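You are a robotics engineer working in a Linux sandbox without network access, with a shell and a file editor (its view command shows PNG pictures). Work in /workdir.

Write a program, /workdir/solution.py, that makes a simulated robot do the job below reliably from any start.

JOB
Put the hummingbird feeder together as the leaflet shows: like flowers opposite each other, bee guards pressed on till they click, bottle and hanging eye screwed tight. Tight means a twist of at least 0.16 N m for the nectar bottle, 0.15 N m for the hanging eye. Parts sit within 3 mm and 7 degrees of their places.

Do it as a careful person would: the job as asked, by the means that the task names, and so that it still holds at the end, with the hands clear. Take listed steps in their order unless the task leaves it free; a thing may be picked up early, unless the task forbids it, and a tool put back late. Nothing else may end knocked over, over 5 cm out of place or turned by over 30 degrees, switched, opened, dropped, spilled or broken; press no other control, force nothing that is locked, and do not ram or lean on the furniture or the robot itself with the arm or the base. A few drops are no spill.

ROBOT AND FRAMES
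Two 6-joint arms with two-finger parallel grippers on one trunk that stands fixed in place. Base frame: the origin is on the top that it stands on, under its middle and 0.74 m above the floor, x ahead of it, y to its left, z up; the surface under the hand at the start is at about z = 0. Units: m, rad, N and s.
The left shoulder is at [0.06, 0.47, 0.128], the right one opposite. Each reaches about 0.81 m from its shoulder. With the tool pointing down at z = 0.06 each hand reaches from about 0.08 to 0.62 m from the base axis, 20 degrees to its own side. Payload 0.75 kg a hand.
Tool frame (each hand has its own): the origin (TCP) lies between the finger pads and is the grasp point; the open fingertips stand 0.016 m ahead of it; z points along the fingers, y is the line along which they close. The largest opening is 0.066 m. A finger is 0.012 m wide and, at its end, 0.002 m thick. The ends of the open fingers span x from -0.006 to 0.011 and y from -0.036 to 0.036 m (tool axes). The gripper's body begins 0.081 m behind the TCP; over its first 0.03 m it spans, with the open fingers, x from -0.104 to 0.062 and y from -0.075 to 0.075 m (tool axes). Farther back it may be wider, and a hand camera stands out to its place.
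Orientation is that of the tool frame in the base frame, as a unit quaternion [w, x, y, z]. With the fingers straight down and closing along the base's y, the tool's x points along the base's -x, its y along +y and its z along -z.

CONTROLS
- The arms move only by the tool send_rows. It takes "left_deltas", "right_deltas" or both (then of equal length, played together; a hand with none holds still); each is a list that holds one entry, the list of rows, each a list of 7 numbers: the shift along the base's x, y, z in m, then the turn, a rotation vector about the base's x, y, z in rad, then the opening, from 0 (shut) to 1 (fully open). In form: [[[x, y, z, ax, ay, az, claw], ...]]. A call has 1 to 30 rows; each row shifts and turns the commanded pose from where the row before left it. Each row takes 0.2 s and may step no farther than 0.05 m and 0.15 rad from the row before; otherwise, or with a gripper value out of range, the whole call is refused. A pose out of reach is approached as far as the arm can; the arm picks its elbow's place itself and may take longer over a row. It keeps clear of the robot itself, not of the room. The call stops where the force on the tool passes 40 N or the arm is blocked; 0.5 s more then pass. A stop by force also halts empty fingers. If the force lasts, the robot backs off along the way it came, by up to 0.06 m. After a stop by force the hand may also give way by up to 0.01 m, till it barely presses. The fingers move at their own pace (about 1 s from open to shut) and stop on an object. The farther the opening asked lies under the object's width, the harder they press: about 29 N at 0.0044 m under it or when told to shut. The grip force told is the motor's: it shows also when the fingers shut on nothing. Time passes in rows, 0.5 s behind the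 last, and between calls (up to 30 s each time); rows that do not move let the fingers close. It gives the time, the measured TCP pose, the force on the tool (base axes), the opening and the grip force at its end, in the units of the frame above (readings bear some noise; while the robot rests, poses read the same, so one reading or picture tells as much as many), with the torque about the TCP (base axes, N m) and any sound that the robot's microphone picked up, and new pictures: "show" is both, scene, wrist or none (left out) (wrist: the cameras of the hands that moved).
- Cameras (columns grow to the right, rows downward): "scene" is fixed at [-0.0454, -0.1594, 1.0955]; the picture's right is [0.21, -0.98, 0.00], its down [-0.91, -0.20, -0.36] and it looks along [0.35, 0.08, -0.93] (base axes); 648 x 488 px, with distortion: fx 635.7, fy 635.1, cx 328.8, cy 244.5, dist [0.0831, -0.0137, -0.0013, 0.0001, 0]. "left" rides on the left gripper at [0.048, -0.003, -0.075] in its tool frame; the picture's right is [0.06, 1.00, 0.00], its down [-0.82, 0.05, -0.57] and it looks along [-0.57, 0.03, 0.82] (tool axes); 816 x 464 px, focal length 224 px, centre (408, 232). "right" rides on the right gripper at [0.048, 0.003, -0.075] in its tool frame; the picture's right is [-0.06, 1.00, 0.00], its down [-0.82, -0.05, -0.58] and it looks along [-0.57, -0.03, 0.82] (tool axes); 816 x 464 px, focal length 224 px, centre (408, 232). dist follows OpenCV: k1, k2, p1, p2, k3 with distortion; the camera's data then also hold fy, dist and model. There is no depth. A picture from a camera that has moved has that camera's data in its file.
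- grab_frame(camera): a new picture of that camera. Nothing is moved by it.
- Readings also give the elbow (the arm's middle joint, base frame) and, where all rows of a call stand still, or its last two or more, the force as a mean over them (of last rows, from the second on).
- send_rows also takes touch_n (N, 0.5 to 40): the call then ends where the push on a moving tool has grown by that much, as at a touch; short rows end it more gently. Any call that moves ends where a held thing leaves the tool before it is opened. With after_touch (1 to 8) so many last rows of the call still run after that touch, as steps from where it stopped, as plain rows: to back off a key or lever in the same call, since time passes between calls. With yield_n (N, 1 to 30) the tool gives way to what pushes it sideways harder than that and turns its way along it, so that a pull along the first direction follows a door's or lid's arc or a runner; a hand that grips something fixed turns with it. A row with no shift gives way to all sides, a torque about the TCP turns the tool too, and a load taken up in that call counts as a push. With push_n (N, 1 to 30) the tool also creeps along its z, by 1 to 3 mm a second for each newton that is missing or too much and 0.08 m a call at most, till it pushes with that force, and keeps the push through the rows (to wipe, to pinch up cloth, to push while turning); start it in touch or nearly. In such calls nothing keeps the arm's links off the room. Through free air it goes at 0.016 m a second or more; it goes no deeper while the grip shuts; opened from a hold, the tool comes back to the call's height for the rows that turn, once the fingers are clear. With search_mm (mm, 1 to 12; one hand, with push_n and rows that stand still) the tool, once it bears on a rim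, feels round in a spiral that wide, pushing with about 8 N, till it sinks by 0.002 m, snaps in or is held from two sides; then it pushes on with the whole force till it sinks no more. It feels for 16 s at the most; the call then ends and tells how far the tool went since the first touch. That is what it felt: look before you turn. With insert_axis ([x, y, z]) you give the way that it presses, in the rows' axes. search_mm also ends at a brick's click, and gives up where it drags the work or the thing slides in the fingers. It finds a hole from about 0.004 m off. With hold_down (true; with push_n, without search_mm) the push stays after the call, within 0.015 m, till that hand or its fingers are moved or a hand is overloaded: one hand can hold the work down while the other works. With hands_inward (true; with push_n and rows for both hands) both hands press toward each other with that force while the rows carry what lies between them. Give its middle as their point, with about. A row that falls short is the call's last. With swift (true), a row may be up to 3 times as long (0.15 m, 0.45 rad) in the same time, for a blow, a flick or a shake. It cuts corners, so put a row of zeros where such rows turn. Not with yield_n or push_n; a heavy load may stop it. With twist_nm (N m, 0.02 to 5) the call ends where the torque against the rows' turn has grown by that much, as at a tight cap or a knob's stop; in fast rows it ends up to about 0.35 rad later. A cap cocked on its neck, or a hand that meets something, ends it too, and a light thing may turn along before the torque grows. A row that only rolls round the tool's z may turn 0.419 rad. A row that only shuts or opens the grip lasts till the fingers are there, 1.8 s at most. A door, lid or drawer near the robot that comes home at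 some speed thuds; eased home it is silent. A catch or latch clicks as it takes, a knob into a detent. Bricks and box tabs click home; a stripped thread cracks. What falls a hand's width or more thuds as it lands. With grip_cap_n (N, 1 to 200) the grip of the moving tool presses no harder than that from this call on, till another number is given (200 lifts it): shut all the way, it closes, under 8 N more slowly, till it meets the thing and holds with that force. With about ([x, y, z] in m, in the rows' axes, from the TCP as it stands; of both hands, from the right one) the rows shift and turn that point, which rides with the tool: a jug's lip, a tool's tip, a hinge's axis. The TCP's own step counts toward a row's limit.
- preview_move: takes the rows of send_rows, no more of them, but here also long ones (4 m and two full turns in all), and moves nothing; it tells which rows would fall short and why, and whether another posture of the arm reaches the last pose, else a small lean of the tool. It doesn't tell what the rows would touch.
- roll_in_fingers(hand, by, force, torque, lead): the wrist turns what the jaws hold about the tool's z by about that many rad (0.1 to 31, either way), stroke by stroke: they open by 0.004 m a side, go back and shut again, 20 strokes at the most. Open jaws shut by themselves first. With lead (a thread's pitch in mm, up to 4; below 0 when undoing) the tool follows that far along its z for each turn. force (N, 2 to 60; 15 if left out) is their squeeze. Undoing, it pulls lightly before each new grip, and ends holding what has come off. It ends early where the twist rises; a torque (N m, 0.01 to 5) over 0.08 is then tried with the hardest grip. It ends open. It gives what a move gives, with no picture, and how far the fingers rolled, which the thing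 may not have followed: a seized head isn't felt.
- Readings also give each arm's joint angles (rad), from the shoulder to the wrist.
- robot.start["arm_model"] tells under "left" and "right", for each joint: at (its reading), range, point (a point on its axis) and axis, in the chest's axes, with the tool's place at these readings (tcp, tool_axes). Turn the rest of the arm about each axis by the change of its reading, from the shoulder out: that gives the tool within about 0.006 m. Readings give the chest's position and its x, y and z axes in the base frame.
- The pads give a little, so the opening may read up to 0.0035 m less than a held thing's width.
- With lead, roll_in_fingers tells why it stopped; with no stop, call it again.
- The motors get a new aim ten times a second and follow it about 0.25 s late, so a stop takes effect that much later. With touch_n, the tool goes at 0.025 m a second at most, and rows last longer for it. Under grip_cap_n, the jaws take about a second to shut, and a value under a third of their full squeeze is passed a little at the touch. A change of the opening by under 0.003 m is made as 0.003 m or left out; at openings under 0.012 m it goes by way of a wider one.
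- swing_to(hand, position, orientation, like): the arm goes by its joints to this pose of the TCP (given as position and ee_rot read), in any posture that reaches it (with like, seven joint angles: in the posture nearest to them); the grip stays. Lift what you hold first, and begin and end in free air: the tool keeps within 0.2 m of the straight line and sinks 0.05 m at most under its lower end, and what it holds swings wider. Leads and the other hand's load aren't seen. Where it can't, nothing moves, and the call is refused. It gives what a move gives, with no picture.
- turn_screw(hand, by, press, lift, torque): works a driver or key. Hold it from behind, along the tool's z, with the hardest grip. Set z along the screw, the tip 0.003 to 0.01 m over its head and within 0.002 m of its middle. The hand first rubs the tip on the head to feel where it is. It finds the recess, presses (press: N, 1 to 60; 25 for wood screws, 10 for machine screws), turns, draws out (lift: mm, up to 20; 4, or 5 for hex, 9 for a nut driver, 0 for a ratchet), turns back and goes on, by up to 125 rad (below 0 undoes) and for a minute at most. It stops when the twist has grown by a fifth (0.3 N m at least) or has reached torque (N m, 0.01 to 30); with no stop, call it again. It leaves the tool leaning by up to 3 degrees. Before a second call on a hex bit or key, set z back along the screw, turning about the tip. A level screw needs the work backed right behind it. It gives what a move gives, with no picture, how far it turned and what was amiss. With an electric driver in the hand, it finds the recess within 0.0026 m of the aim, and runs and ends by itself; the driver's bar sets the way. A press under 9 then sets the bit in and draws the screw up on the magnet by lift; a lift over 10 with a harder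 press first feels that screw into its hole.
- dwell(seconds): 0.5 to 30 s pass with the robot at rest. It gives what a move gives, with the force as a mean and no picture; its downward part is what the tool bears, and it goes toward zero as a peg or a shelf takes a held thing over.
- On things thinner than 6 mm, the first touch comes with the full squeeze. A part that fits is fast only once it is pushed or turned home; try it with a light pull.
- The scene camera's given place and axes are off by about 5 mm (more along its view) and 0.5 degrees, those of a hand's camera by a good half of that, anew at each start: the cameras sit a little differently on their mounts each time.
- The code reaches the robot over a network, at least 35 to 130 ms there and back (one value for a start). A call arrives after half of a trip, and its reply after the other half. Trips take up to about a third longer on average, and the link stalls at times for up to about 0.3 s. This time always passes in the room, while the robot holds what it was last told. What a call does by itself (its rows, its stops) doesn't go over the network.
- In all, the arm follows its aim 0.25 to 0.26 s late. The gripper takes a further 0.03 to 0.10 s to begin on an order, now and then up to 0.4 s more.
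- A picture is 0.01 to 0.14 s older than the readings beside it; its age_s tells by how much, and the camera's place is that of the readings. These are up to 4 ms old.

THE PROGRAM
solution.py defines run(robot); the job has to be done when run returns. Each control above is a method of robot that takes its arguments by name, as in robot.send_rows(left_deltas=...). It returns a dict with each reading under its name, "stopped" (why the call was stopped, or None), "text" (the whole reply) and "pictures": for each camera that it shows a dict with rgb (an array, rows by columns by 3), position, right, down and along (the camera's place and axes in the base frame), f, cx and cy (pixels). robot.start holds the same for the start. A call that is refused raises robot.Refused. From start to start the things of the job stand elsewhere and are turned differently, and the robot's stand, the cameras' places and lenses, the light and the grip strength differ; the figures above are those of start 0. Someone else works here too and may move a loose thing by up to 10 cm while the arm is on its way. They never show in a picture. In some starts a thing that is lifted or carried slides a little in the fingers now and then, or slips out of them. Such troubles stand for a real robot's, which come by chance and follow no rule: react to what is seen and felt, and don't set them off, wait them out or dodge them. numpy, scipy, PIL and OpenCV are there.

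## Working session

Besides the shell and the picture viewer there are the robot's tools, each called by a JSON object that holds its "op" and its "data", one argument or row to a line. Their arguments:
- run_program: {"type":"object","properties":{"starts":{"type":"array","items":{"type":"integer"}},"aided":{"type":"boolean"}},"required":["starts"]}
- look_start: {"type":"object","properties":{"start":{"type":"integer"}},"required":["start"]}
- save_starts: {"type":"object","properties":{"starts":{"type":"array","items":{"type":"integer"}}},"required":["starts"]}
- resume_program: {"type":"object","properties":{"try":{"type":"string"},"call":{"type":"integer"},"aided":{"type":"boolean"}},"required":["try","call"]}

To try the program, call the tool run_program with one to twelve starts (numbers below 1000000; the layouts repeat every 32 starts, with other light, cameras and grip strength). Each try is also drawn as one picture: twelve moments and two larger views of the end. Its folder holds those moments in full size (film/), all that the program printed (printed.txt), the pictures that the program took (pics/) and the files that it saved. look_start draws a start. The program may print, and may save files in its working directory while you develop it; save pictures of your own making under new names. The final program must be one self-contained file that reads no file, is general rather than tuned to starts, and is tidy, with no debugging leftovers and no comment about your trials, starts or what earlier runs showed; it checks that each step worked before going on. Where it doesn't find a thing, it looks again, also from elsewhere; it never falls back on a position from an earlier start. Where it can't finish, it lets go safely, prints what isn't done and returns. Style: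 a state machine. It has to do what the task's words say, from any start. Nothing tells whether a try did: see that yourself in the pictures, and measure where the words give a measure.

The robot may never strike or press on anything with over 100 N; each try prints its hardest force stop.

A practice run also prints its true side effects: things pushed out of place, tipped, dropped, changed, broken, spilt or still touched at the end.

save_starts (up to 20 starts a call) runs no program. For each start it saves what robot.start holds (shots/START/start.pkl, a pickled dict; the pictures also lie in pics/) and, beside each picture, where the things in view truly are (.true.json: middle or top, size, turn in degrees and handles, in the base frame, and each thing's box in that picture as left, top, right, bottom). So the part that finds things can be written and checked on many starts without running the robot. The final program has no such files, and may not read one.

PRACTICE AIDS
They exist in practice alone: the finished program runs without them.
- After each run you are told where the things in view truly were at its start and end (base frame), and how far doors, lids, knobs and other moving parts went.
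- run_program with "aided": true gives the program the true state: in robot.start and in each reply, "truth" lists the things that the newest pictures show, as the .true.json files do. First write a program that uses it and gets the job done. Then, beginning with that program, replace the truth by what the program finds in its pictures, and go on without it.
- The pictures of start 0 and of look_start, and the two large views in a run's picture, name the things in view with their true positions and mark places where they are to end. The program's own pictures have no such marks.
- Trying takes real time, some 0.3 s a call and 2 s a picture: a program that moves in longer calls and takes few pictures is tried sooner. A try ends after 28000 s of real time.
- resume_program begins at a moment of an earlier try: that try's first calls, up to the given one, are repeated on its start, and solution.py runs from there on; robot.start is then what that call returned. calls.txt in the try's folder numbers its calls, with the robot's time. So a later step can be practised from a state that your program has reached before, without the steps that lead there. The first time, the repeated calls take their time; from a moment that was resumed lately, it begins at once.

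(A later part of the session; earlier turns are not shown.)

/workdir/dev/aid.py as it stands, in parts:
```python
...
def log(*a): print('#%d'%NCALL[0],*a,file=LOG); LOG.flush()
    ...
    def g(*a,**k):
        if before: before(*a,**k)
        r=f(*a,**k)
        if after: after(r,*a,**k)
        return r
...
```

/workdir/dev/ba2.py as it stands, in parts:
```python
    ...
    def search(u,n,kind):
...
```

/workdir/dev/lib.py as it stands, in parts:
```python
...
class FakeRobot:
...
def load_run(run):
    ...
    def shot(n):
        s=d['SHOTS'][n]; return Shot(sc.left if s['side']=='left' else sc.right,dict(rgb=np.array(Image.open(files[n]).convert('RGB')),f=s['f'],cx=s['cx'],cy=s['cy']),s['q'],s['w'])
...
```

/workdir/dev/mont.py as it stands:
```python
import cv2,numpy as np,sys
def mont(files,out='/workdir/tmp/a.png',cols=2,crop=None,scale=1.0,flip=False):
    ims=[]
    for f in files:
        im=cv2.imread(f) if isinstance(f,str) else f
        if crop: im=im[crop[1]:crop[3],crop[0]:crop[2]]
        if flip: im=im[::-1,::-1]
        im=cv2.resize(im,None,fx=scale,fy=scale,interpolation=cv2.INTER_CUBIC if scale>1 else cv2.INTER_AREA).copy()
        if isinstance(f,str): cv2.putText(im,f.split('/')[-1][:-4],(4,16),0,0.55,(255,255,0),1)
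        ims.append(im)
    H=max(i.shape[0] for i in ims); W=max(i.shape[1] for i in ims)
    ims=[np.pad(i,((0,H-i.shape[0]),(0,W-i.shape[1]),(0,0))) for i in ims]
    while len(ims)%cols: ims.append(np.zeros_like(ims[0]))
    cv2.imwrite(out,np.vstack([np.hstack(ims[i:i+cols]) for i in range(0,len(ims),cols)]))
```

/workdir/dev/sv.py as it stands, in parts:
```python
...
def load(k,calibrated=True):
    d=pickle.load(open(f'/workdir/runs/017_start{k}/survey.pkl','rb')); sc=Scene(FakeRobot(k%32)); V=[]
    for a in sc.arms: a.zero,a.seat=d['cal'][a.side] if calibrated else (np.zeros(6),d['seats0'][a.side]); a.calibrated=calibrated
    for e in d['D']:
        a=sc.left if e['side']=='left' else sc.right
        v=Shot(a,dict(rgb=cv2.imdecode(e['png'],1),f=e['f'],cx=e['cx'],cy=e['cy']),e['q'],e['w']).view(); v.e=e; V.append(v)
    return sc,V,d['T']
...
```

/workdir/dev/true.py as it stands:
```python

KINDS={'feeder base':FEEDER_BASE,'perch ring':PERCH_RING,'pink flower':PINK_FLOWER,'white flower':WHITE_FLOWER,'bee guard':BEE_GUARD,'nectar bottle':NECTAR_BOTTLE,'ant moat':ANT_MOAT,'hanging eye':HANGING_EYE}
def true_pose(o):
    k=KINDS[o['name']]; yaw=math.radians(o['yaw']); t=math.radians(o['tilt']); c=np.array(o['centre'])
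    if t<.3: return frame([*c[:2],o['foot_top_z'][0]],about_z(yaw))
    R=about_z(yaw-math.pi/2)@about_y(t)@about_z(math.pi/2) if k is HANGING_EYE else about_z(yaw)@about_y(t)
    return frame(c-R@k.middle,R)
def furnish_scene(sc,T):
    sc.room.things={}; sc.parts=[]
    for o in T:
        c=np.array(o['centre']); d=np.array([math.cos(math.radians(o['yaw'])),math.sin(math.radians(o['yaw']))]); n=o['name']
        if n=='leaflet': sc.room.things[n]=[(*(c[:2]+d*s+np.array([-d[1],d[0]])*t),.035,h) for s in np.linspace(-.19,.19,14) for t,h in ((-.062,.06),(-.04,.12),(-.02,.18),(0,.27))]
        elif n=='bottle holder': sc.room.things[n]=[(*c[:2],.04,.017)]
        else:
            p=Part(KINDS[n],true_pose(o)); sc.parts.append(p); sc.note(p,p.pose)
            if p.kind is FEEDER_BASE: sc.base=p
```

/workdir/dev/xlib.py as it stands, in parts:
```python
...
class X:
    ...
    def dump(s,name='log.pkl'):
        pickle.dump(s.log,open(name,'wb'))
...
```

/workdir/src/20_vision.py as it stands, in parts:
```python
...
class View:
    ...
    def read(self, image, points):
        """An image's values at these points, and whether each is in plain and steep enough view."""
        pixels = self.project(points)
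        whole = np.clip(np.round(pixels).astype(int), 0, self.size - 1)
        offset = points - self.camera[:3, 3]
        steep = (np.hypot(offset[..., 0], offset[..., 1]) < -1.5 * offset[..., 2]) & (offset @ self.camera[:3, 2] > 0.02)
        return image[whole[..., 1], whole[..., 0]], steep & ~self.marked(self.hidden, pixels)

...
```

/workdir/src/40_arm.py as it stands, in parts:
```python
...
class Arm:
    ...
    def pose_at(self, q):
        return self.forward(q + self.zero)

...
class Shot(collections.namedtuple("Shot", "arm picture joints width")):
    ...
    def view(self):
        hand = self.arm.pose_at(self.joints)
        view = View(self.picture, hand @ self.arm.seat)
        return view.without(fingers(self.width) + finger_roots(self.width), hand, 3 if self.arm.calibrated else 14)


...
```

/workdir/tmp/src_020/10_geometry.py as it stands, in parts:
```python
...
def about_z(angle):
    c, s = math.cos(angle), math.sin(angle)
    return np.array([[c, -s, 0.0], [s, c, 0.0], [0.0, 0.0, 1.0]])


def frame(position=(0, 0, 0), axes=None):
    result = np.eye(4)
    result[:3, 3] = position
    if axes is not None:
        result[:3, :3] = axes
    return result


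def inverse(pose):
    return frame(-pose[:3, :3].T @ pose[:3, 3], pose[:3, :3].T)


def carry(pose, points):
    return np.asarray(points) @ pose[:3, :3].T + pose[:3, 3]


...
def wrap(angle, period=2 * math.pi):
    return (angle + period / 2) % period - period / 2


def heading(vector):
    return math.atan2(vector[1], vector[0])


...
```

{"op": "run_program", "data": {
  "starts": [67,45,60,32,74,49],
  "aided": true
}}

```text
start 67: the program ran to its end; ended at 1165 s after 693 calls; force stops 0; side effects: none; picture: runs/022_start67/film.png
truly, at the start (base frame, m): feeder base middle [0.262, -0.038, 0.028], turned 84.0 degrees; perch ring middle [0.123, 0.201, 0.006], turned -166.0 degrees; white flower middle [0.159, -0.228, 0.006], turned -76.0 degrees; pink flower middle [0.344, -0.382, 0.006], turned -97.0 degrees; white flower middle [0.246, -0.253, 0.006], turned 80.0 degrees; pink flower middle [0.251, -0.425, 0.006], turned -172.0 degrees; ant moat middle [0.423, -0.421, 0.009], turned -88.0 degrees; bee guard middle [0.008, -0.261, 0.007], turned -98.0 degrees; bee guard middle [-0.004, -0.211, 0.007], turned -33.0 degrees; bee guard middle [0.245, -0.482, 0.007], turned 123.0 degrees; bee guard middle [0.374, -0.138, 0.007], turned 55.0 degrees; nectar bottle middle [0.368, -0.287, 0.076], turned -78.0 degrees; hanging eye middle [0.34, 0.158, 0.008], turned 52.0 degrees; bottle holder middle [0.368, -0.287, 0.009], turned -78.0 degrees
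truly, at the end (base frame, m): feeder base middle [0.238, -0.1, 0.028], turned -112.0 degrees; perch ring middle [0.237, -0.101, 0.018], turned -111.0 degrees; white flower middle [0.189, -0.12, 0.04], turned 73.0 degrees; pink flower middle [0.26, -0.149, 0.04], turned -9.0 degrees; white flower middle [0.287, -0.08, 0.04], turned -9.0 degrees; pink flower middle [0.216, -0.053, 0.04], turned -88.0 degrees; ant moat middle [0.238, -0.101, 0.165], turned -3.0 degrees; bee guard middle [0.189, -0.121, 0.054], turned 1.0 degrees; bee guard middle [0.258, -0.149, 0.054], turned 153.0 degrees; bee guard middle [0.217, -0.051, 0.054], turned -120.0 degrees; bee guard middle [0.286, -0.08, 0.054], turned 71.0 degrees; nectar bottle middle [0.238, -0.1, 0.105], turned -69.0 degrees; hanging eye middle [0.238, -0.1, 0.19], turned 47.0 degrees; bottle holder middle [0.368, -0.287, 0.009], turned -78.0 degrees
FLOWERS: the right arm was stopped: stopped in row 30 (right hand): the held thing left the tool; the commanded pose is now the measured one
GUARDS: the bee guard has slipped in the fingers
The feeder is put together.

start 45: the program ran to its end; ended at 936 s after 604 calls; force stops 0; side effects: none; picture: runs/022_start45/film.png
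truly, at the start (base frame, m): feeder base middle [0.26, -0.034, 0.028], turned 87.0 degrees; perch ring middle [0.272, 0.291, 0.006], turned 58.0 degrees; white flower middle [0.246, -0.31, 0.006], turned 156.0 degrees; pink flower middle [0.241, -0.377, 0.006], turned -158.0 degrees; white flower middle [0.126, 0.023, 0.006], turned 158.0 degrees; pink flower middle [0.059, -0.271, 0.006], turned -79.0 degrees; ant moat middle [0.412, -0.055, 0.009], turned -73.0 degrees; bee guard middle [0.088, -0.133, 0.007], turned 150.0 degrees; bee guard middle [0.37, -0.262, 0.007], turned -133.0 degrees; bee guard middle [0.34, -0.354, 0.007], turned 111.0 degrees; bee guard middle [0.087, -0.2, 0.007], turned 61.0 degrees; nectar bottle middle [0.438, -0.387, 0.029], turned 128.0 degrees; hanging eye middle [0.404, 0.101, 0.008], turned -172.0 degrees; bottle holder middle [0.385, -0.19, 0.009], turned -90.0 degrees; leaflet middle [0.575, -0.011, 0.133], turned -90.0 degrees
truly, at the end (base frame, m): feeder base middle [0.241, -0.096, 0.028], turned 26.0 degrees; perch ring middle [0.24, -0.096, 0.018], turned 117.0 degrees; white flower middle [0.29, -0.112, 0.04], turned 111.0 degrees; pink flower middle [0.257, -0.046, 0.04], turned -130.0 degrees; white flower middle [0.192, -0.079, 0.04], turned -24.0 degrees; pink flower middle [0.224, -0.145, 0.04], turned 90.0 degrees; ant moat middle [0.241, -0.096, 0.165], turned 172.0 degrees; bee guard middle [0.223, -0.146, 0.054], turned 40.0 degrees; bee guard middle [0.191, -0.078, 0.054], turned -71.0 degrees; bee guard middle [0.258, -0.046, 0.054], turned -178.0 degrees; bee guard middle [0.291, -0.113, 0.054], turned 43.0 degrees; nectar bottle middle [0.241, -0.096, 0.105], turned -53.0 degrees; hanging eye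 middle [0.241, -0.096, 0.19], turned 133.0 degrees; bottle holder middle [0.385, -0.19, 0.009], turned -90.0 degrees
MOAT: the ant moat is not where it was
The feeder is put together.

start 60: the program ran to its end; ended at 1095 s after 692 calls; force stops 0; side effects: none; picture: runs/022_start60/film.png
truly, at the start (base frame, m): feeder base middle [0.285, -0.037, 0.028], turned -75.0 degrees; perch ring middle [0.288, 0.302, 0.006], turned -119.0 degrees; white flower middle [0.279, -0.171, 0.006], turned 62.0 degrees; pink flower middle [0.094, -0.238, 0.006], turned 85.0 degrees; white flower middle [0.172, -0.27, 0.006], turned -61.0 degrees; pink flower middle [0.117, -0.024, 0.006], turned -135.0 degrees; ant moat middle [0.35, -0.448, 0.009], turned 28.0 degrees; bee guard middle [0.285, -0.246, 0.007], turned 133.0 degrees; bee guard middle [0.205, -0.216, 0.007], turned 154.0 degrees; bee guard middle [0.026, -0.244, 0.007], turned 122.0 degrees; bee guard middle [0.413, -0.352, 0.007], turned -2.0 degrees; nectar bottle middle [0.513, -0.407, 0.029], turned -137.0 degrees; hanging eye middle [0.427, 0.028, 0.008], turned -33.0 degrees; bottle holder middle [0.385, -0.24, 0.009], turned -90.0 degrees
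truly, at the end (base frame, m): feeder base middle [0.268, -0.094, 0.028], turned -76.0 degrees; perch ring middle [0.268, -0.094, 0.018], turned 104.0 degrees; white flower middle [0.222, -0.066, 0.04], turned 57.0 degrees; pink flower middle [0.295, -0.048, 0.04], turned 72.0 degrees; white flower middle [0.313, -0.122, 0.04], turned -164.0 degrees; pink flower middle [0.241, -0.14, 0.04], turned -75.0 degrees; ant moat middle [0.268, -0.094, 0.165], turned -43.0 degrees; bee guard middle [0.222, -0.067, 0.054], turned -144.0 degrees; bee guard middle [0.295, -0.049, 0.054], turned -145.0 degrees; bee guard middle [0.313, -0.122, 0.054], turned -28.0 degrees; bee guard middle [0.24, -0.14, 0.054], turned -171.0 degrees; nectar bottle middle [0.268, -0.094, 0.105], turned 14.0 degrees; hanging eye middle [0.268, -0.094, 0.19], turned -120.0 degrees; bottle holder middle [0.385, -0.24, 0.009], turned -90.0 degrees
GUARDS: the fingers do not hold the bee guard rightly
The feeder is put together.

start 32: the program ran to its end; ended at 1087 s after 682 calls; force stops 2, the hardest at 40 N; side effects: none; picture: runs/022_start32/film.png
truly, at the start (base frame, m): feeder base middle [0.303, -0.023, 0.028], turned 95.0 degrees; perch ring middle [0.296, 0.344, 0.006], turned -104.0 degrees; white flower middle [0.1, -0.079, 0.006], turned -7.0 degrees; pink flower middle [0.45, 0.114, 0.006], turned -123.0 degrees; white flower middle [0.344, -0.413, 0.006], turned 137.0 degrees; pink flower middle [0.477, -0.026, 0.006], turned 4.0 degrees; ant moat middle [0.531, -0.397, 0.009], turned -66.0 degrees; bee guard middle [0.414, -0.079, 0.007], turned 69.0 degrees; bee guard middle [0.495, -0.284, 0.007], turned 37.0 degrees; bee guard middle [0.334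, -0.278, 0.007], turned 136.0 degrees; bee guard middle [0.338, -0.324, 0.007], turned -41.0 degrees; nectar bottle middle [0.192, -0.298, 0.029], turned 150.0 degrees; hanging eye middle [0.362, 0.102, 0.008], turned -105.0 degrees; bottle holder middle [0.435, -0.19, 0.009], turned -90.0 degrees; leaflet middle [0.629, 0.007, 0.133], turned -89.0 degrees
truly, at the end (base frame, m): feeder base middle [0.261, -0.076, 0.028], turned 104.0 degrees; perch ring middle [0.261, -0.077, 0.018], turned 103.0 degrees; white flower middle [0.307, -0.104, 0.04], turned -13.0 degrees; pink flower middle [0.234, -0.123, 0.04], turned -55.0 degrees; white flower middle [0.216, -0.049, 0.04], turned 27.0 degrees; pink flower middle [0.289, -0.031, 0.04], turned 0.0 degrees; ant moat middle [0.531, -0.397, 0.009], turned -66.0 degrees; bee guard middle [0.414, -0.079, 0.007], turned 69.0 degrees; bee guard middle [0.305, -0.049, 0.042], turned 59.0 degrees; bee guard middle [0.288, -0.031, 0.054], turned -169.0 degrees; bee guard middle [0.216, -0.049, 0.054], turned 118.0 degrees; nectar bottle middle [0.192, -0.298, 0.029], turned 150.0 degrees; hanging eye middle [0.362, 0.102, 0.008], turned -105.0 degrees; bottle holder middle [0.435, -0.19, 0.009], turned -90.0 degrees
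FLOWERS: the white flower is not where it was
GUARDS: the bee guard has slipped in the fingers
GUARDS: a bee guard has not clicked
GUARDS: a bee guard has not clicked
GUARDS: a bee guard has not clicked
GUARDS: a bee guard has not clicked
GUARDS: a bee guard has not clicked
GUARDS: a bee guard has not clicked
Not done: bottle, ant moat, bee guard, hanging eye.

start 74: the program ran to its end; ended at 883 s after 558 calls; force stops 0; side effects: none; picture: runs/022_start74/film.png
truly, at the start (base frame, m): feeder base middle [0.327, 0.033, 0.028], turned -85.0 degrees; perch ring middle [0.294, 0.301, 0.006], turned -5.0 degrees; white flower middle [0.127, -0.115, 0.006], turned -28.0 degrees; pink flower middle [0.479, 0.01, 0.006], turned 76.0 degrees; white flower middle [0.148, -0.248, 0.006], turned 57.0 degrees; pink flower middle [0.215, -0.101, 0.006], turned 85.0 degrees; ant moat middle [0.575, -0.279, 0.009], turned -132.0 degrees; bee guard middle [0.23, -0.188, 0.007], turned -160.0 degrees; bee guard middle [0.291, -0.202, 0.007], turned 29.0 degrees; bee guard middle [0.353, -0.16, 0.007], turned 118.0 degrees; bee guard middle [0.3, -0.288, 0.007], turned -113.0 degrees; nectar bottle middle [0.18, 0.01, 0.029], turned -90.0 degrees; hanging eye middle [0.47, 0.335, 0.008], turned 161.0 degrees; bottle holder middle [0.435, -0.19, 0.009], turned -90.0 degrees; leaflet middle [0.623, 0.082, 0.133], turned -88.0 degrees
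truly, at the end (base frame, m): feeder base middle [0.43, -0.357, 0.028], turned -111.0 degrees; perch ring middle [0.429, -0.358, 0.018], turned -155.0 degrees; white flower middle [0.408, -0.31, 0.04], turned -123.0 degrees; pink flower middle [0.478, -0.334, 0.04], turned 52.0 degrees; white flower middle [0.452, -0.406, 0.04], turned -81.0 degrees; pink flower middle [0.38, -0.378, 0.04], turned -172.0 degrees; ant moat middle [0.429, -0.357, 0.165], turned 120.0 degrees; bee guard middle [0.451, -0.405, 0.054], turned 137.0 degrees; bee guard middle [0.478, -0.335, 0.054], turned 51.0 degrees; bee guard middle [0.408, -0.308, 0.054], turned -130.0 degrees; bee guard middle [0.381, -0.378, 0.054], turned 91.0 degrees; nectar bottle middle [0.43, -0.357, 0.105], turned -49.0 degrees; hanging eye middle [0.43, -0.357, 0.19], turned 121.0 degrees; bottle holder middle [0.435, -0.19, 0.009], turned -90.0 degrees
The feeder is put together.

start 49: the program ran to its end; ended at 1216 s after 790 calls; force stops 0; side effects: none; picture: runs/022_start49/film.png
truly, at the start (base frame, m): feeder base middle [0.175, 0.037, 0.028], turned 147.0 degrees; perch ring middle [0.281, 0.362, 0.006], turned 34.0 degrees; white flower middle [0.217, -0.107, 0.006], turned -178.0 degrees; pink flower middle [0.325, -0.008, 0.006], turned 159.0 degrees; white flower middle [0.336, -0.114, 0.006], turned 108.0 degrees; pink flower middle [0.347, -0.257, 0.006], turned 49.0 degrees; ant moat middle [0.132, -0.167, 0.009], turned 155.0 degrees; bee guard middle [0.262, -0.422, 0.007], turned -1.0 degrees; bee guard middle [0.282, -0.188, 0.007], turned 8.0 degrees; bee guard middle [0.313, -0.415, 0.007], turned 47.0 degrees; bee guard middle [0.383, -0.108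, 0.007], turned -171.0 degrees; nectar bottle middle [0.468, -0.341, 0.029], turned -67.0 degrees; hanging eye middle [0.406, 0.022, 0.008], turned -4.0 degrees; leaflet middle [0.608, 0.038, 0.133], turned -87.0 degrees; bottle holder middle [0.435, -0.19, 0.009], turned -90.0 degrees
truly, at the end (base frame, m): feeder base middle [0.167, -0.057, 0.028], turned 147.0 degrees; perch ring middle [0.167, -0.058, 0.018], turned -33.0 degrees; white flower middle [0.116, -0.069, 0.04], turned -116.0 degrees; pink flower middle [0.177, -0.109, 0.04], turned 168.0 degrees; white flower middle [0.22, -0.048, 0.04], turned -38.0 degrees; pink flower middle [0.157, -0.005, 0.04], turned 10.0 degrees; ant moat middle [0.216, -0.247, 0.009], turned -141.0 degrees; bee guard middle [0.157, -0.005, 0.054], turned 83.0 degrees; bee guard middle [0.219, -0.047, 0.054], turned 20.0 degrees; bee guard middle [0.115, -0.068, 0.054], turned -141.0 degrees; bee guard middle [0.158, -0.026, 0.046], turned -31.0 degrees; nectar bottle middle [0.468, -0.341, 0.029], turned -67.0 degrees; hanging eye middle [0.406, 0.022, 0.008], turned -4.0 degrees; bottle holder middle [0.435, -0.19, 0.009], turned -90.0 degrees
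GUARDS: the bee guard has slipped in the fingers
GUARDS: the bee guard has slipped in the fingers
GUARDS: the bee guard has slipped in the fingers
GUARDS: the bee guard has slipped in the fingers
GUARDS: the bee guard has slipped in the fingers
GUARDS: the base is not where it was
GUARDS: a bee guard has not clicked
Not done: bottle, ant moat, bee guard, hanging eye.
```

```bash
cd /workdir; grep -v "   !\|  bear" runs/022_start49/log.txt | grep -A400 -m1 "TAKE bee guard" | grep -v "survey\|  seen\|fit base" | cut -c1-140 | head -130
```

```text
#224 TAKE bee guard right score 4.4 [ 262.9 -426.2] -> [159.7 -10.3  55. ] tilts 0 0
#226      fit yellow 0.94/34 [ 1.1  0.7 -0.1] [ 0.  -0.  -2.4]
#228      fit yellow 0.98/45 [ 0.6 -0.6 -0. ] [-0.  -0.  -0.4]
#229     settled 1 [ 0.   0.4 -0.2]
#233      fit yellow 1.00/25 [-0.7 -0.4  0.4] [-0.   0.2  0. ]
#233   held [ 0.1 -0.3 -0.9] w 0.0144 30.5 T(263 -421 z27 yaw-1 tilt0)
#235      fit yellow 1.00/25 [-0.1 -0.1  0. ] [-0. -0.  0.]
#235      fit spout 0.22/23 [ 0.5 -0.1 -0. ] [ 0.  0. -0.]
#240     settled 5 [ 0.4 -0.  -1.2]
#243     down 3 [ 0.1  0.7 -4.9] short 3.9 6.5
#244      fit yellow 0.64/25 [ 0.   0.1 -0.3] [0.2 0.  0. ]
#244     slipped False [0. 0. 0.] 0
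#247      fit yellow 0.96/24 [-0.   0.2 -0.5] [ 0.2  0.  -0. ]
#247      fit spout 0.55/33 [-0.4  0.7  0.1] [-0. -0.  0.]
#251     settled 4 [-0.3  0.2  0.4]
#253     down 2 [-0.2 -0.6 -9.8] short 0.6 5.5
#254      fit yellow 0.58/24 [ 0.  -0.  -0.3] [0.1 0.  0. ]
#254      fit yellow 0.48/25 [-0.4  0.3 -0.6] [0. 0. 0.]
#254      fit yellow 0.52/23 [ 0.8  0.  -0.2] [0.2 0.1 0.1]
#254      fit yellow 0.46/26 [-0.1  0.1 -0.3] [0.1 0.  0. ]
#254      fit yellow 0.57/23 [ 0.9  1.3 -0.4] [-0.2  0.   0.2]
#254      fit yellow 0.48/25 [ 0.1 -0.3 -0.3] [ 0.  0. -0.]
#254      fit yellow 0.64/25 [ 1.3  1.2 -0.3] [-0.9 -0.1  0.3]
#254      fit yellow 0.62/24 [-0.1  0.2 -1. ] [-0.8 -0.2 -0. ]
#254      fit yellow 0.46/24 [-0.1  0.1 -0.8] [-0.2 -0.  -0.1]
#254     slipped False [0. 0. 0.] 0
#254   in [-0.6 -0.3 -5.4] [0.3 3.1 5.5]
#254   let go [158.7  -7.   49.6] [0.3 3.1 5.5]
#257      fit yellow 0.66/47 [-1.2  0.6 -1.1] [ 0.3 -0.3 -0.6]
#257   ON bee guard T(155 -5 z48 yaw89 tilt0) T(166 -57 z0 yaw147 tilt0)
#265     settled 5 [ 0.3 -0.2  0.3]
#273 TAKE bee guard right score 4.7 [ 314.  -419.2] -> [119.  -69.2  55. ] tilts 0 0
#275      fit yellow 0.97/34 [ 1.  -0.1 -0.1] [ 0.  -0.   0.8]
#277      fit yellow 1.00/44 [-0.1 -0.3  0.2] [ 0.  0. -0.]
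#279     settled 2 [ 0.   0.  -0.5]
#283      fit yellow 1.00/25 [-0.1 -0.3  0.8] [-0.1  0.3  0. ]
#283   held [ 0.5 -0.2 -1.3] w 0.0144 31.1 T(314 -417 z24 yaw47 tilt0)
#285      fit yellow 0.92/26 [-0.3 -0.  -2. ] [-0.2  1.   0. ]
#285      fit spout 0.76/21 [ 0.5  0.2 -0. ] [-0.  0. -0.]
#289     settled 4 [ 0.3 -0.3 -0.4]
#293     down 4 [ -1.3   0.3 -11.8] short -2.2 3.6
#294      fit yellow 1.00/23 [-1.2 -0.3 -1.7] [-0.2  0.9 -0. ]
#294     slipped False [-1.2  0.1  1.7] 1
#294   in [-2.2 -0.4 -9.9] [-0.2  1.   3.6]
#294   let go [116.  -71.   45.2] [-0.2  1.   3.6]
#297      fit yellow 0.77/47 [-1.1  0.3 -1.1] [-0.4  0.4 -0.7]
#297   ON bee guard T(115 -68 z48 yaw-141 tilt0) T(167 -57 z0 yaw147 tilt0)
#301     settled 1 [-0.   0.8  1.7]
#308 TAKE bee guard right score 4.8 [ 287.2 -190.5] -> [220.6 -49.6  55. ] tilts 0 0
#310      fit yellow 1.00/34 [-1.6 -1.9 -0.1] [-0.  -0.  -0.6]
#312      fit yellow 0.93/44 [ 0.5 -0.3  0.1] [0.  0.  0.7]
#313     settled 1 [0.3 0.6 0.6]
#317      fit yellow 1.00/23 [-0.4 -0.2  0.8] [ 0.   0.3 -0. ]
#317   held [-0.3 -0.2 -1.6] w 0.0148 30.4 T(283 -188 z25 yaw9 tilt0)
#319      fit yellow 0.52/25 [ 0.1 -0.1 -0. ] [ 0. -0.  0.]
#319      fit yellow 0.50/24 [ 0.1 -0.1 -0. ] [ 0.  -0.1 -0. ]
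#319      fit yellow 0.56/25 [ 1.1  0.2 -0.7] [ 0.2 -0.9 -0. ]
#319      fit yellow 0.48/25 [-0.  -0.1 -0. ] [ 0.  0. -0.]
#319      fit yellow 0.38/24 [ 2.2  0.1 -0.6] [-0.1  0.5  0.1]
#319      fit yellow 0.50/26 [-0.2 -0.1 -0.1] [ 0. -0. -0.]
#319      fit yellow 0.33/24 [ 2.1 -0.3  0.1] [-0.2  1.   0.3]
#319      fit yellow 0.38/24 [2.2 0.2 0.7] [-0.1  0.5 -0.1]
#319      fit yellow 0.50/26 [ 0.4 -0.2  0.3] [0. 0. 0.]
#319      fit spout 0.60/25 [0.4 1.9 0. ] [-0.  0.  0.]
#321     settled 2 [ 0.3 -0.6 -0.7]
#322     down 1 [-0.4  0.9 -9.8] short -0.5 6.4
#323      fit yellow 0.52/25 [ 0.1 -0.2 -0. ] [ 0.  -0.1  0. ]
#323      fit yellow 0.46/26 [ 0.1 -0.3 -0. ] [ 0.  -0.1 -0. ]
#323      fit yellow 0.52/25 [0.4 0.  0.1] [-0.  0. -0.]
#323      fit yellow 0.50/24 [-0.  -0.2  0. ] [ 0. -0. -0.]
#323      fit yellow 0.42/24 [ 2.  -0.1 -0.3] [-0.1  0.5  0.1]
#323      fit yellow 0.52/25 [-0.2 -0.1 -0.1] [ 0. -0. -0.]
#323      fit yellow 0.54/24 [ 1.8 -0.4  0.2] [-0.1  0.8  0.3]
#323      fit yellow 0.54/24 [-0.  -0.2 -0.1] [ 0.   0.  -0.1]
#323      fit yellow 0.50/24 [ 0.4 -0.2  0.2] [0. 0. 0.]
#323     slipped False [0. 0. 0.] 0
#323   in [-0.2  0.5 -6.5] [1.3 4.3 6.4]
#323   let go [224.2 -51.4  49.2] [1.3 4.3 6.4]
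#326      fit yellow 0.60/45 [ 0.1  1.9 -0.3] [-2.8 -0.3 -0.6]
#326   ON bee guard T(220 -47 z48 yaw20 tilt0) T(168 -58 z0 yaw147 tilt0)
#330     settled 1 [-0.1  0.3  0.2]
#336 TAKE bee guard right score 4.8 [ 385.1 -113.8] -> [ 182.2 -112.5   55. ] tilts 0 0
#338      fit yellow 1.00/34 [ 1.   0.4 -0.1] [-0.  -0.   2.1]
#340      fit yellow 0.91/45 [ 1.5 -0.6 -0.1] [-0.  -0.  -0.5]
#341     settled 1 [-0.8 -0.5 -1.3]
#345      fit yellow 0.96/24 [-0.3 -0.2  0.2] [-0.   0.1  0. ]
#345   held [-0.2 -0.2 -1.1] w 0.0148 30.8 T(383 -111 z23 yaw-171 tilt0)
#347      fit yellow 0.79/24 [ 0.1 -0.5 -0.8] [-0.3 -0.2  0. ]
#347      fit spout 0.54/35 [ 0.  -0.6  0.1] [ 0. -0.  0.]
#349     settled 2 [-0.4  0.2  0.7]
#352     down 3 [ -0.1   1.2 -10.1] short 0.6 6.1
#353      fit yellow 0.44/25 [ 0.1 -2.4  0.7] [ 0. -0.  0.]
#353      fit yellow 0.42/26 [-0.2 -0.2  0.1] [-0. -0. -0.]
#353      fit yellow 0.88/24 [ 0.4 -2.1 -1.2] [-1.6 -0.8 -0. ]
#353      fit yellow 0.48/25 [-0.2 -0.3  0.2] [ 0.  -0.  -0.1]
#353      fit yellow 0.96/24 [ 0.7 -1.8 -0.6] [0.4 0.2 0.1]
#353      fit yellow 0.40/25 [ 1.  -2.7  1. ] [ 0.3  0.1 -0.1]
#353      fit yellow 0.83/23 [ 0.6 -2.3 -1. ] [1.9 0.9 0.1]
#353      fit yellow 0.17/24 [ 0.6 -1.7 -1.4] [ 1.8  0.9 -0.1]
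#353      fit yellow 0.48/25 [ 0.8 -2.5  0.9] [0.4 0.2 0.1]
#353     slipped True [-4.3 -0.2  0. ] 24
#354 TROUBLE the bee guard has slipped in the fingers
#357      fit yellow 1.00/23 [-0.3  0.1  0.8] [-0. -0. -0.]
#361     down 4 [  2.1  -1.4 -18.2] short 1.2 11.4
#361   let go [ 386.7 -113.     1.2] [-10.2  -7.4  11.4]
#393 TAKE bee guard right score 4.8 [ 383.1 -108.8] -> [ 181.2 -112.5   55. ] tilts 0 0
#395      fit yellow 1.00/34 [ 0.4 -0.5 -0.1] [-0.  -0.  -2.7]
#397      fit yellow 0.93/45 [0.5 0.1 0. ] [-0.  -0.   0.2]
#400     settled 3 [-0.2  0.1  1.2]
#404      fit yellow 0.96/23 [ 0.1 -0.  -0.9] [-0.  -0.3 -0. ]
#404   held [-1.3 -0.   0.4] w 0.0144 30.8 T(379 -106 z21 yaw-171 tilt1)
#406      fit yellow 0.83/23 [-0.1 -0.6 -0.6] [-0.3 -0.1 -0. ]
#406      fit spout 0.40/35 [ 0.1 -0.6  0. ] [ 0.  0. -0.]
#408     settled 2 [ 0.1 -0.   0.1]
#412     down 4 [ 0.5  0.3 -8. ] short 2.1 16.7
#413      fit yellow 0.48/23 [-0.3 -0.5  0.3] [ 0. -0.  0.]
#413      fit yellow 0.43/23 [-0.2 -0.7  0.4] [ 0. -0. -0.]
#413      fit yellow 0.48/23 [ 0.5 -0.9 -0.4] [-0.6 -0.3  0.1]
#413      fit yellow 0.52/23 [-0.1 -1.1  0.7] [ 0.  -0.  -0.1]
#413      fit yellow 0.86/22 [ 0.4 -2.  -1.3] [0.3 0.1 0.1]
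#413      fit yellow 0.42/24 [ 0.2 -1.2  0.8] [ 0.1  0.  -0.1]
#413      fit yellow 0.52/23 [ 0.4 -2.2 -0.8] [1.2 0.6 0. ]
#413      fit yellow 0.43/23 [ 0.4 -1.5  0.9] [-0.  -0.  -0.1]
#413      fit yellow 0.42/24 [-0.9  0.6 -0.4] [-0.1 -0.   0. ]
#413     slipped True [-4.9 -0.5  0.1] 24
#414 TROUBLE the bee guard has slipped in the fingers
#417      fit yellow 0.48/23 [-0.7  0.4 -0. ] [-0.1 -0.2 -0. ]
#417      fit yellow 0.82/22 [-1.3  0.4  2.4] [ 0.1  1.7 -0. ]
#417      fit yellow 0.87/23 [-2.   0.5  1.9] [-0.2 -1.7 -0.1]
#417      fit yellow 1.00/23 [-0.1  0.1  0.6] [0.  0.3 0. ]
```

```bash
cd /workdir; cat > dev/g.py <<'E'
# g.py run box scale cols n:name:idx ... raw picture crops with the recorded fits
from lib import *
run,box,sc_,cols=sys.argv[1],eval(sys.argv[2]),float(sys.argv[3]),int(sys.argv[4]); sc,d,shot=load_run(run); ims=[]
for n in map(int,sys.argv[5:]):
    v=shot(n).view(); im=np.clip(v.rgb,0,255).astype(np.uint8)[box[1]:box[3],box[0]:box[2],::-1]
    im=cv2.resize(im,None,fx=sc_,fy=sc_,interpolation=cv2.INTER_CUBIC if sc_>1 else cv2.INTER_AREA); cv2.putText(im,str(n),(3,16),0,.6,(255,255,0),2); ims.append(im)
mont(ims,cols=cols)
E
cd dev; python3 g.py 022_start49 358,150,458,260 3.5 4 235 244 247 254 319 323 347 353 406 413 417 345
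```

```text
(no output)
```

View /workdir/tmp/a.png

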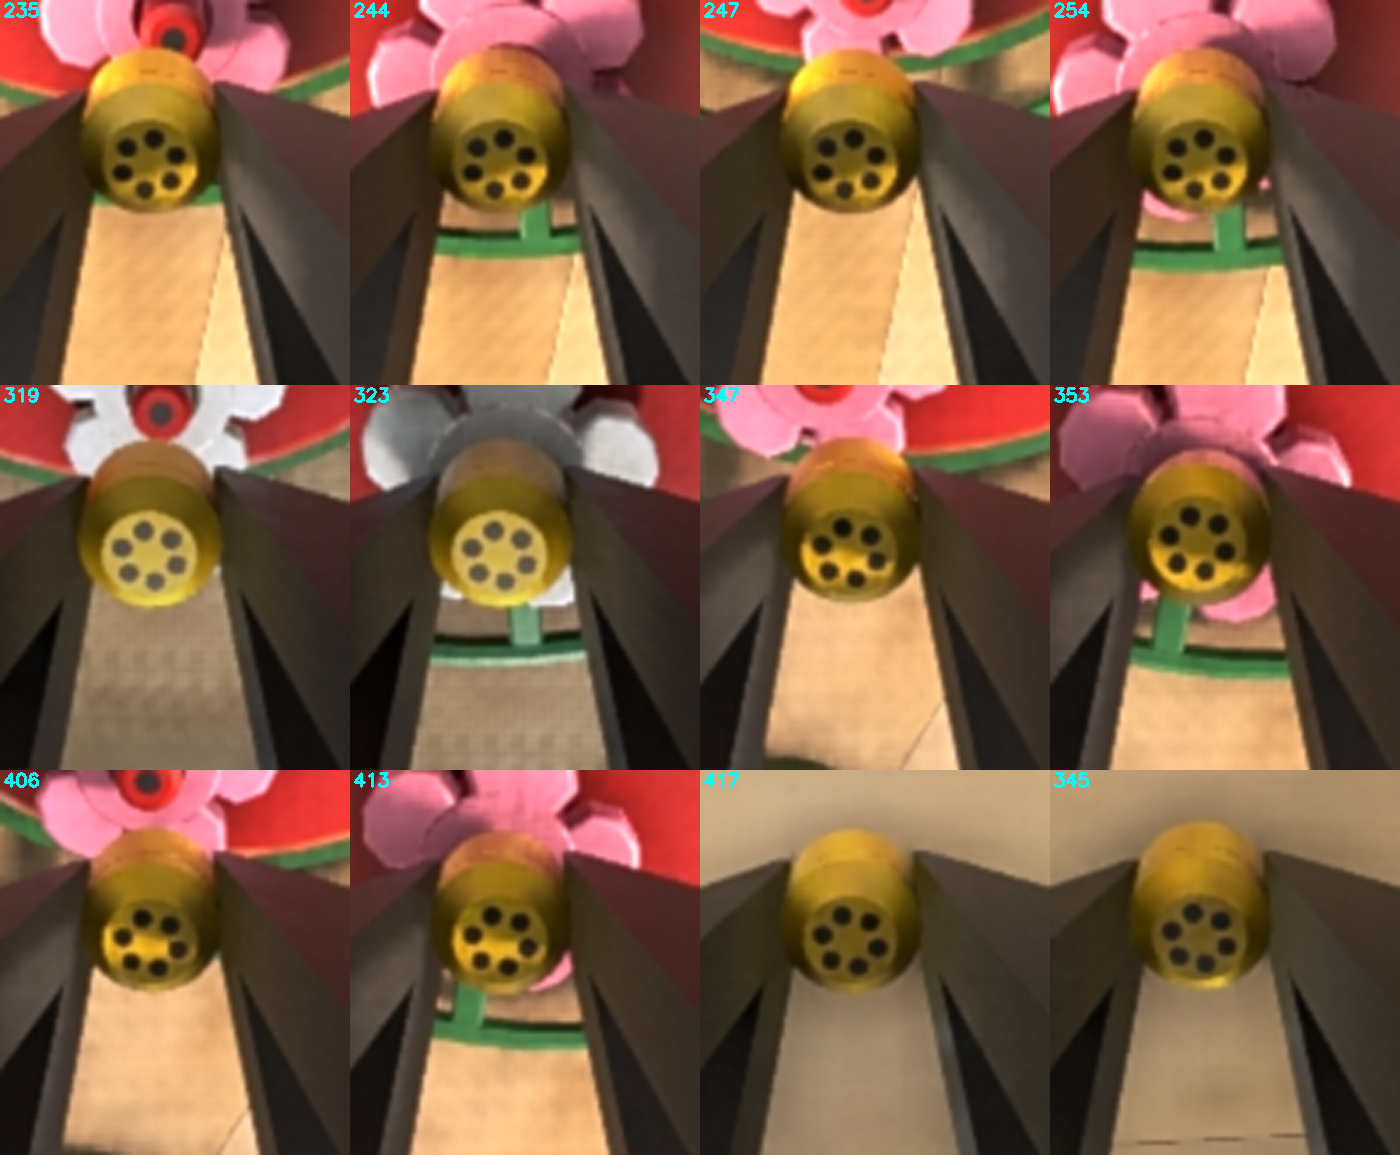

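```bash
cd /workdir; cat > dev/ins.py <<'E'
import sys,re,glob
for r in sys.argv[2:]:
    print('==',r); kind=''; cur=''
    for l in open(r+'/log.txt'):
        w=l.split()
        if ' TAKE ' in l:
            if cur: print(cur)
            kind=l.split('TAKE')[1].split('score')[0]; cur=''
        if sys.argv[1] not in kind: continue
        if 'fit spout' in l: cur+=' sp'+w[3].split('/')[0]+re.search(r'\[.*?\]',l).group(0).replace(' ','_').replace('__','_')
        elif '    down' in l: cur+=' %s dn%s short%s F%s'%(w[0],w[2],w[-2],w[-1])
        elif 'slipped' in l and 'True' in l: cur+=' SLIP'+w[-1]
        elif '   in [' in l: cur+=' in'+re.search(r'\[.*?\]',l).group(0)
        elif ' ON ' in l: cur+=' ON'+re.search(r'z\d+',l).group(0)+re.search(r'tilt\d+',l).group(0)
        elif 'bear' in l and w[2]!='0' and 'guard' in kind: last=w[2]
        elif 'snap' in l: cur+=' snap'+(last if 'last' in dir() else '')
        elif 'TROUBLE' in l: cur+=' TROUBLE:'+' '.join(w[2:])[-25:]
E
python3 dev/ins.py guard runs/022_* | cut -c1-210
```

```text
== runs/022_start32
 sp0.81[-0.4_0.4_0.1] #267 dn3 short0.8 F10.4 in[-0.4  1.  -5.2] ONz48tilt0 snap4
 sp0.55[0.2_0.5_0._] #294 dn2 short-1.7 F5.7 in[ 0.1  0.4 -7.7] ONz48tilt0 snap20
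 sp0.74[_0.3_-0.2_0._] #325 dn3 short-3.9 F4.2 SLIP26 TROUBLE:as slipped in the fingers #334 dn4 short2.3 F11.0
== runs/022_start45
 sp0.87[0.3_0.3_0._] #206 dn2 short-0.1 F4.5 in[ 0.2  0.2 -6.1] ONz48tilt0 snap4
 sp0.50[-0.5_0.2_0._] #235 dn2 short-1.1 F4.6 in[-0.7 -0.  -7.1] ONz48tilt0 snap4
 sp0.61[_0.2_-0.3_0._] #262 dn2 short-2.4 F2.6 in[ 0.4 -0.9 -8.4] ONz48tilt0 snap10
 sp0.77[-0.4_-0.3_0._] #290 dn2 short-1.0 F4.8 in[-1.4  0.7 -8.2] ONz48tilt0 snap15
== runs/022_start49
 sp0.22[_0.5_-0.1_-0._] #243 dn3 short3.9 F6.5 sp0.55[-0.4_0.7_0.1] #253 dn2 short0.6 F5.5 in[-0.6 -0.3 -5.4] ONz48tilt0 snap25
 sp0.76[_0.5_0.2_-0._] #293 dn4 short-2.2 F3.6 in[-2.2 -0.4 -9.9] ONz48tilt0 snap20
 sp0.60[0.4_1.9_0._] #322 dn1 short-0.5 F6.4 in[-0.2  0.5 -6.5] ONz48tilt0 snap15
 sp0.54[_0._-0.6_0.1] #352 dn3 short0.6 F6.1 SLIP24 TROUBLE:as slipped in the fingers #361 dn4 short1.2 F11.4
 sp0.40[_0.1_-0.6_0._] #412 dn4 short2.1 F16.7 SLIP24 TROUBLE:as slipped in the fingers #418 dn1 short-1.9 F0.5
 sp0.00[0._0._0.] #466 dn1 short9.3 F19.9 SLIP12 TROUBLE:as slipped in the fingers #473 dn2 short0.8 F14.9
 sp0.00[0._0._0.] #525 dn1 short10.2 F21.0 sp0.00[0._0._0.] #535 dn1 short10.7 F23.3 sp0.00[0._0._0.] #541 dn1 short10.2 F22.8 sp0.00[0._0._0.] #547 dn1 short10.2 F22.4 sp0.00[0._0._0.] #555 dn1 short9.8 F22.7 
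 sp0.00[0._0._0.] #609 dn1 short10.3 F20.6 sp0.00[0._0._0.] #617 dn1 short10.7 F21.9 sp0.00[0._0._0.] #624 dn1 short10.6 F21.7 sp0.00[0._0._0.] #634 dn1 short10.2 F20.3 sp0.00[0._0._0.] #642 dn1 short9.3 F21.7 
 sp0.00[0._0._0.] #699 dn1 short10.7 F21.7 sp0.00[0._0._0.] #710 dn1 short9.5 F25.9 sp0.00[0._0._0.] #716 dn1 short8.8 F25.3 sp0.00[0._0._0.] #725 dn1 short-2.8 F13.3 in[-0.7 -2.7 -8. ] ONz34tilt65 TROUBLE: bas
== runs/022_start60
 sp0.76[_0.3_-0.1_0._] #227 dn4 short2.1 F17.9 in[ 0.6  0.8 -3.8] ONz48tilt0 snap15
 sp0.52[0.2_0.5_0.1] #259 dn2 short-0.8 F1.0 in[-0.3 -0.5 -6.8] ONz48tilt0 snap10
 TROUBLE:old the bee guard rightly
 sp0.68[-0.5_0.1_0._] #327 dn3 short-3.5 F5.8 in[-0.8 -0.3 -9.5] ONz48tilt0 snap10
 sp0.57[-0.5_-0.5_0._] #354 dn1 short-0.9 F4.8 in[-0.3  0.8 -6.9] ONz48tilt0 snap15
== runs/022_start67
 sp0.31[_0.2_-0.4_0._] #264 dn4 short1.9 F16.3 SLIP34 TROUBLE:as slipped in the fingers #270 dn1 short0.8 F9.4
 sp0.55[-0.3_-1.1_0.1] #324 dn4 short1.7 F17.3 in[ 1.7  0.7 -4.3] ONz48tilt0 snap10
 sp0.86[0.4_0.5_0.1] #357 dn2 short0.7 F0.1 in[-0.7 -1.7 -5.3] ONz48tilt0 snap15
 sp0.43[-0.4_0.3_0._] #391 dn2 short-1.7 F5.9 in[-0.9  0.7 -7.7] ONz48tilt0 snap15
 sp0.75[-0.6_-0.2_0.1] #422 dn4 short-3.7 F5.5 in[ -1.6  -1.4 -11. ] ONz48tilt0 snap10
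== runs/022_start74
 sp0.58[-0.3_-0.4_0.1] #216 dn4 short1.8 F18.1 in[ 0.6 -0.7 -5.1] ONz48tilt0 snap15
 sp0.82[_0.3_-0.3_0._] #247 dn2 short-1.6 F5.1 in[-1.  -1.  -7.6] ONz48tilt0 snap10
 sp0.48[0.3_0.3_0._] #276 dn2 short-3.0 F2.5 in[-0.7 -0.3 -9. ] ONz48tilt0 snap10
 sp0.82[-0.5_0.5_0.1] #309 dn4 short-3.5 F11.5 in[-0.3  0.3 -9.6] ONz48tilt0 snap20
```

```bash
cd /workdir/dev; cat > ih.py <<'E'
# in-hand errors vs truth (via base fit in the same picture)
from lib import *
def cases(run,colour,name):
    sc,d,shot=load_run(run); F=d['FITS']; L=open(f'/workdir/runs/{run}/log.txt').read().split('\n')
    takes=[int(l.split()[0][1:]) for l in L if '   held [' in l]; out=[]
    for n0 in takes:
        f0=[f for f in F if f[0]==n0 and f[1]==colour]
        n1=min([n for n in d['SHOTS'] if n>n0],default=None)
        fb=[f for f in F if f[0]==n1 and f[1]=='red' and f[2][2,3]<.02]; f1=[f for f in F if f[0]==n1 and f[1]==colour]
        if not(f0 and fb and f1): continue
        T=d['SHOTS'][n1]['truth']; tb=[o for o in T if o['name']=='feeder base']; H0,H1=(shot(n).arm.pose_at(shot(n).joints) for n in (n0,n1))
        tg=[o for o in T if o['name']==name and o['foot_top_z'][0]>.06]
        if not(tb and tg): continue
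        B=fb[0][3]; TB=true_pose(tb[0]); TB=TB@frame(axes=about_z(-wrap(heading(TB[:3,0])-heading(B[:3,0]),math.pi/2)+heading(B[:3,0])*0)) 
        dyaw=wrap(heading(B[:3,0])-math.radians(tb[0]['yaw']),math.pi/2); tilt=B[:3,:3]@about_z(-heading(B[:3,0]))
        rel=np.r_[np.array(tg[0]['centre'][:2])-tb[0]['centre'][:2],tg[0]['foot_top_z'][0]]
        true=carry(inverse(H1),B[:3,3]+tilt@about_z(dyaw)@rel)
        out.append(dict(run=run,n0=n0,n1=n1,true=true,geo=inverse(H0)@f0[0][2],take=inverse(H0)@f0[0][3],peek=inverse(H1)@f1[0][3],v0=shot(n0).view(),v1=shot(n1).view(),H0=H0,H1=H1,tilt=tg[0]['tilt']))
    return out
if __name__=='__main__':
  for colour,name in (('yellow','bee guard'),('pink','pink flower'),('white','white flower')):
    C=[c for r in sorted(glob.glob('/workdir/runs/02[02]_*')) for c in cases(r.split('/')[-1],colour,name)]
    pickle.dump(C,open(f'/workdir/tmp/ih_{colour}.pkl','wb'))
    for k in('geo','take','peek'):
        E=np.array([c[k][:3,3]-c['true'] for c in C])*1000; print(colour,len(C),k,'mean',E.mean(0).round(2),'sd',E.std(0).round(2),'max',np.abs(E).max(0).round(1))
E
python3 ih.py
```

```text
yellow 46 geo mean [-0.23  0.06  0.44] sd [0.9  1.39 1.02] max [2.6 4.5 2.4]
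yellow 46 take mean [-0.3   0.04  0.69] sd [0.69 1.36 1.06] max [1.6 4.4 2.5]
yellow 46 peek mean [-0.48  0.05  1.04] sd [0.68 1.34 0.97] max [2.  4.4 3. ]
pink 22 geo mean [ 0.73 -0.22  0.15] sd [1.31 1.24 0.93] max [3.9 2.2 1.8]
pink 22 take mean [ 0.4  -0.41  0.4 ] sd [0.82 0.91 0.77] max [1.7 1.6 1.7]
pink 22 peek mean [ 0.69 -0.33  0.12] sd [0.69 0.81 0.65] max [1.8 1.6 1.1]
white 22 geo mean [ 0.42 -0.27  0.53] sd [0.81 1.57 0.8 ] max [1.9 3.2 1.9]
white 22 take mean [-0.12 -0.16  1.34] sd [1.1  1.06 1.25] max [2.5 2.2 3.7]
white 22 peek mean [-0.06 -0.03  1.23] sd [0.9  0.95 1.11] max [2.3 2.1 3.5]
```

```bash
cd /workdir/dev; python3 - <<'E'
from lib import *
import lib,__main__
for c in pickle.load(open('/workdir/tmp/ih_yellow.pkl','rb')):
    if c['run'].startswith('022'): print(c['run'],c['n1'],'true',(c['true']*1000).round(1),*[((c[k][:3,3]-c['true'])*1000).round(1) for k in('geo','take','peek')],c['tilt'])
E
```

```text
022_start32 261 true [ 3.4 -0.  14.7] [-1.1 -0.3  1.5] [-1.3 -0.4  2.3] [-0.6 -0.2  1.4] 1
022_start32 290 true [ 3.6 -1.2 15.5] [-0.7  0.9  1.1] [-0.9  0.6  1.7] [-0.8  0.5  1.4] 0
022_start32 320 true [ 5.  -0.3 14.9] [-0.7  0.   1.7] [-0.  -0.3  1.3] [-0.5 -0.3  1.8] 1
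022_start45 201 true [ 3.6  0.5 15.6] [-0.  -0.5  0.2] [ 0.5 -0.6  0.4] [ 0.2 -0.5  0.7] 0
022_start45 230 true [ 2.2  0.5 14.9] [ 0.1 -0.6  1.3] [ 0.4 -0.5  0.8] [ 0.4 -0.5  1.3] 1
022_start45 258 true [ 3.6 -0.5 15.3] [-1.   0.4  1. ] [-0.5  0.4  0.7] [-1.3  0.6  2.1] 0
022_start45 286 true [ 3.8  0.2 16.2] [-0.4 -0.2  0.6] [-0.6 -0.2  0.7] [-0.9 -0.1  1.3] 0
022_start49 235 true [ 4.  -2.2 16.1] [-1.5  2.   0.5] [-0.6  1.8  0.1] [-0.2  1.9  0.1] 0
022_start49 285 true [ 4.4 -0.1 16.7] [-0.8 -0.  -0.1] [-0.6 -0.3 -0.9] [-0.6 -0.   1.2] 1
022_start49 319 true [ 3.3 -2.9 15.2] [-0.8  2.8  1. ] [-0.4  2.6  0.3] [-0.4  2.4  0.3] 0
022_start49 347 true [ 3.3 -1.  16. ] [-0.6  0.9  0.1] [-0.3  0.6 -0. ] [-0.8  0.8  0.8] 2
022_start49 406 true [ 2.  -0.8 16.3] [-0.   0.7  0.4] [-0.1  0.7  1.2] [-0.6  0.5  1.8] 1
022_start49 461 true [ 3.5  0.1 16. ] [-1.  -0.3  0.1] [-1.  -0.4  0.7] [-0.9 -0.7  0.5] 2
022_start49 518 true [ 5.2 -3.6 15.9] [-1.4  3.4  1. ] [-0.7  3.2  1.5] [-0.5  3.   1.4] 2
022_start49 606 true [ 3.5 -0.6 15.9] [-1.6  0.5  0.7] [-1.2  0.3  0.9] [-0.8  0.1  0.6] 2
022_start49 695 true [ 3.5  3.3 17. ] [-0.9 -3.4  0.1] [-0.5 -3.5  0. ] [-0.1 -3.6 -0.2] 2
022_start60 221 true [ 3.1  0.  15.6] [0.7 0.2 1.1] [0.4 0.3 1.4] [0.2 0.1 1.4] 1
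022_start60 253 true [ 4.   0.6 17. ] [-0.7 -0.6  0.1] [-0.5 -0.4  0.7] [-0.7 -0.4  0.7] 0
022_start60 322 true [ 4.2 -0.1 16.5] [-0.8  0.3  1.1] [-0.8  0.5  1.1] [-1.2  0.6  2.1] 0
022_start60 351 true [ 4.8  0.7 16.8] [-1.2 -0.7  0.9] [-0.6 -0.6  0.1] [-0.8 -0.6  0.4] 0
022_start67 257 true [ 3.7 -0.8 15.9] [-0.   0.6  1.4] [-0.2  0.4  2.2] [-0.8  0.3  2.7] 1
022_start67 314 true [ 2.8  0.  18.1] [-0.  -0.2 -0.5] [ 0.1 -0.3  0.3] [-0.2 -0.   0.4] 1
022_start67 349 true [ 3.5 -0.6 19.5] [ 0.7  0.6 -1.9] [ 0.3  0.4 -0. ] [0.2 0.2 0.5] 1
022_start67 384 true [ 4.5 -0.  17.1] [-0.1  0.1 -0.1] [-0.4  0.   1.6] [-0.3  0.1  1.2] 0
022_start67 417 true [ 4.7  1.7 16.6] [-0.7 -1.9  0. ] [-0.7 -2.2  1.1] [-1.2 -1.7  1.8] 1
022_start74 211 true [ 5.8 -0.4 14.8] [-0.8  0.4  2.1] [-0.9  0.2  1. ] [-1.   0.4  1.2] 1
022_start74 242 true [ 2.9  0.1 15.4] [-0.4 -0.1  0.6] [-1.  -0.3  1.2] [-1.3 -0.3  1.7] 0
022_start74 271 true [ 5.2  0.8 15.9] [-0.7 -0.7  0.5] [-1.  -0.9  0.6] [-1.4 -0.9  1.1] 1
022_start74 301 true [ 5.5 -0.8 15.1] [0.  0.9 1.3] [-0.6  0.7  1.8] [-0.7  0.8  1.6] 1
```

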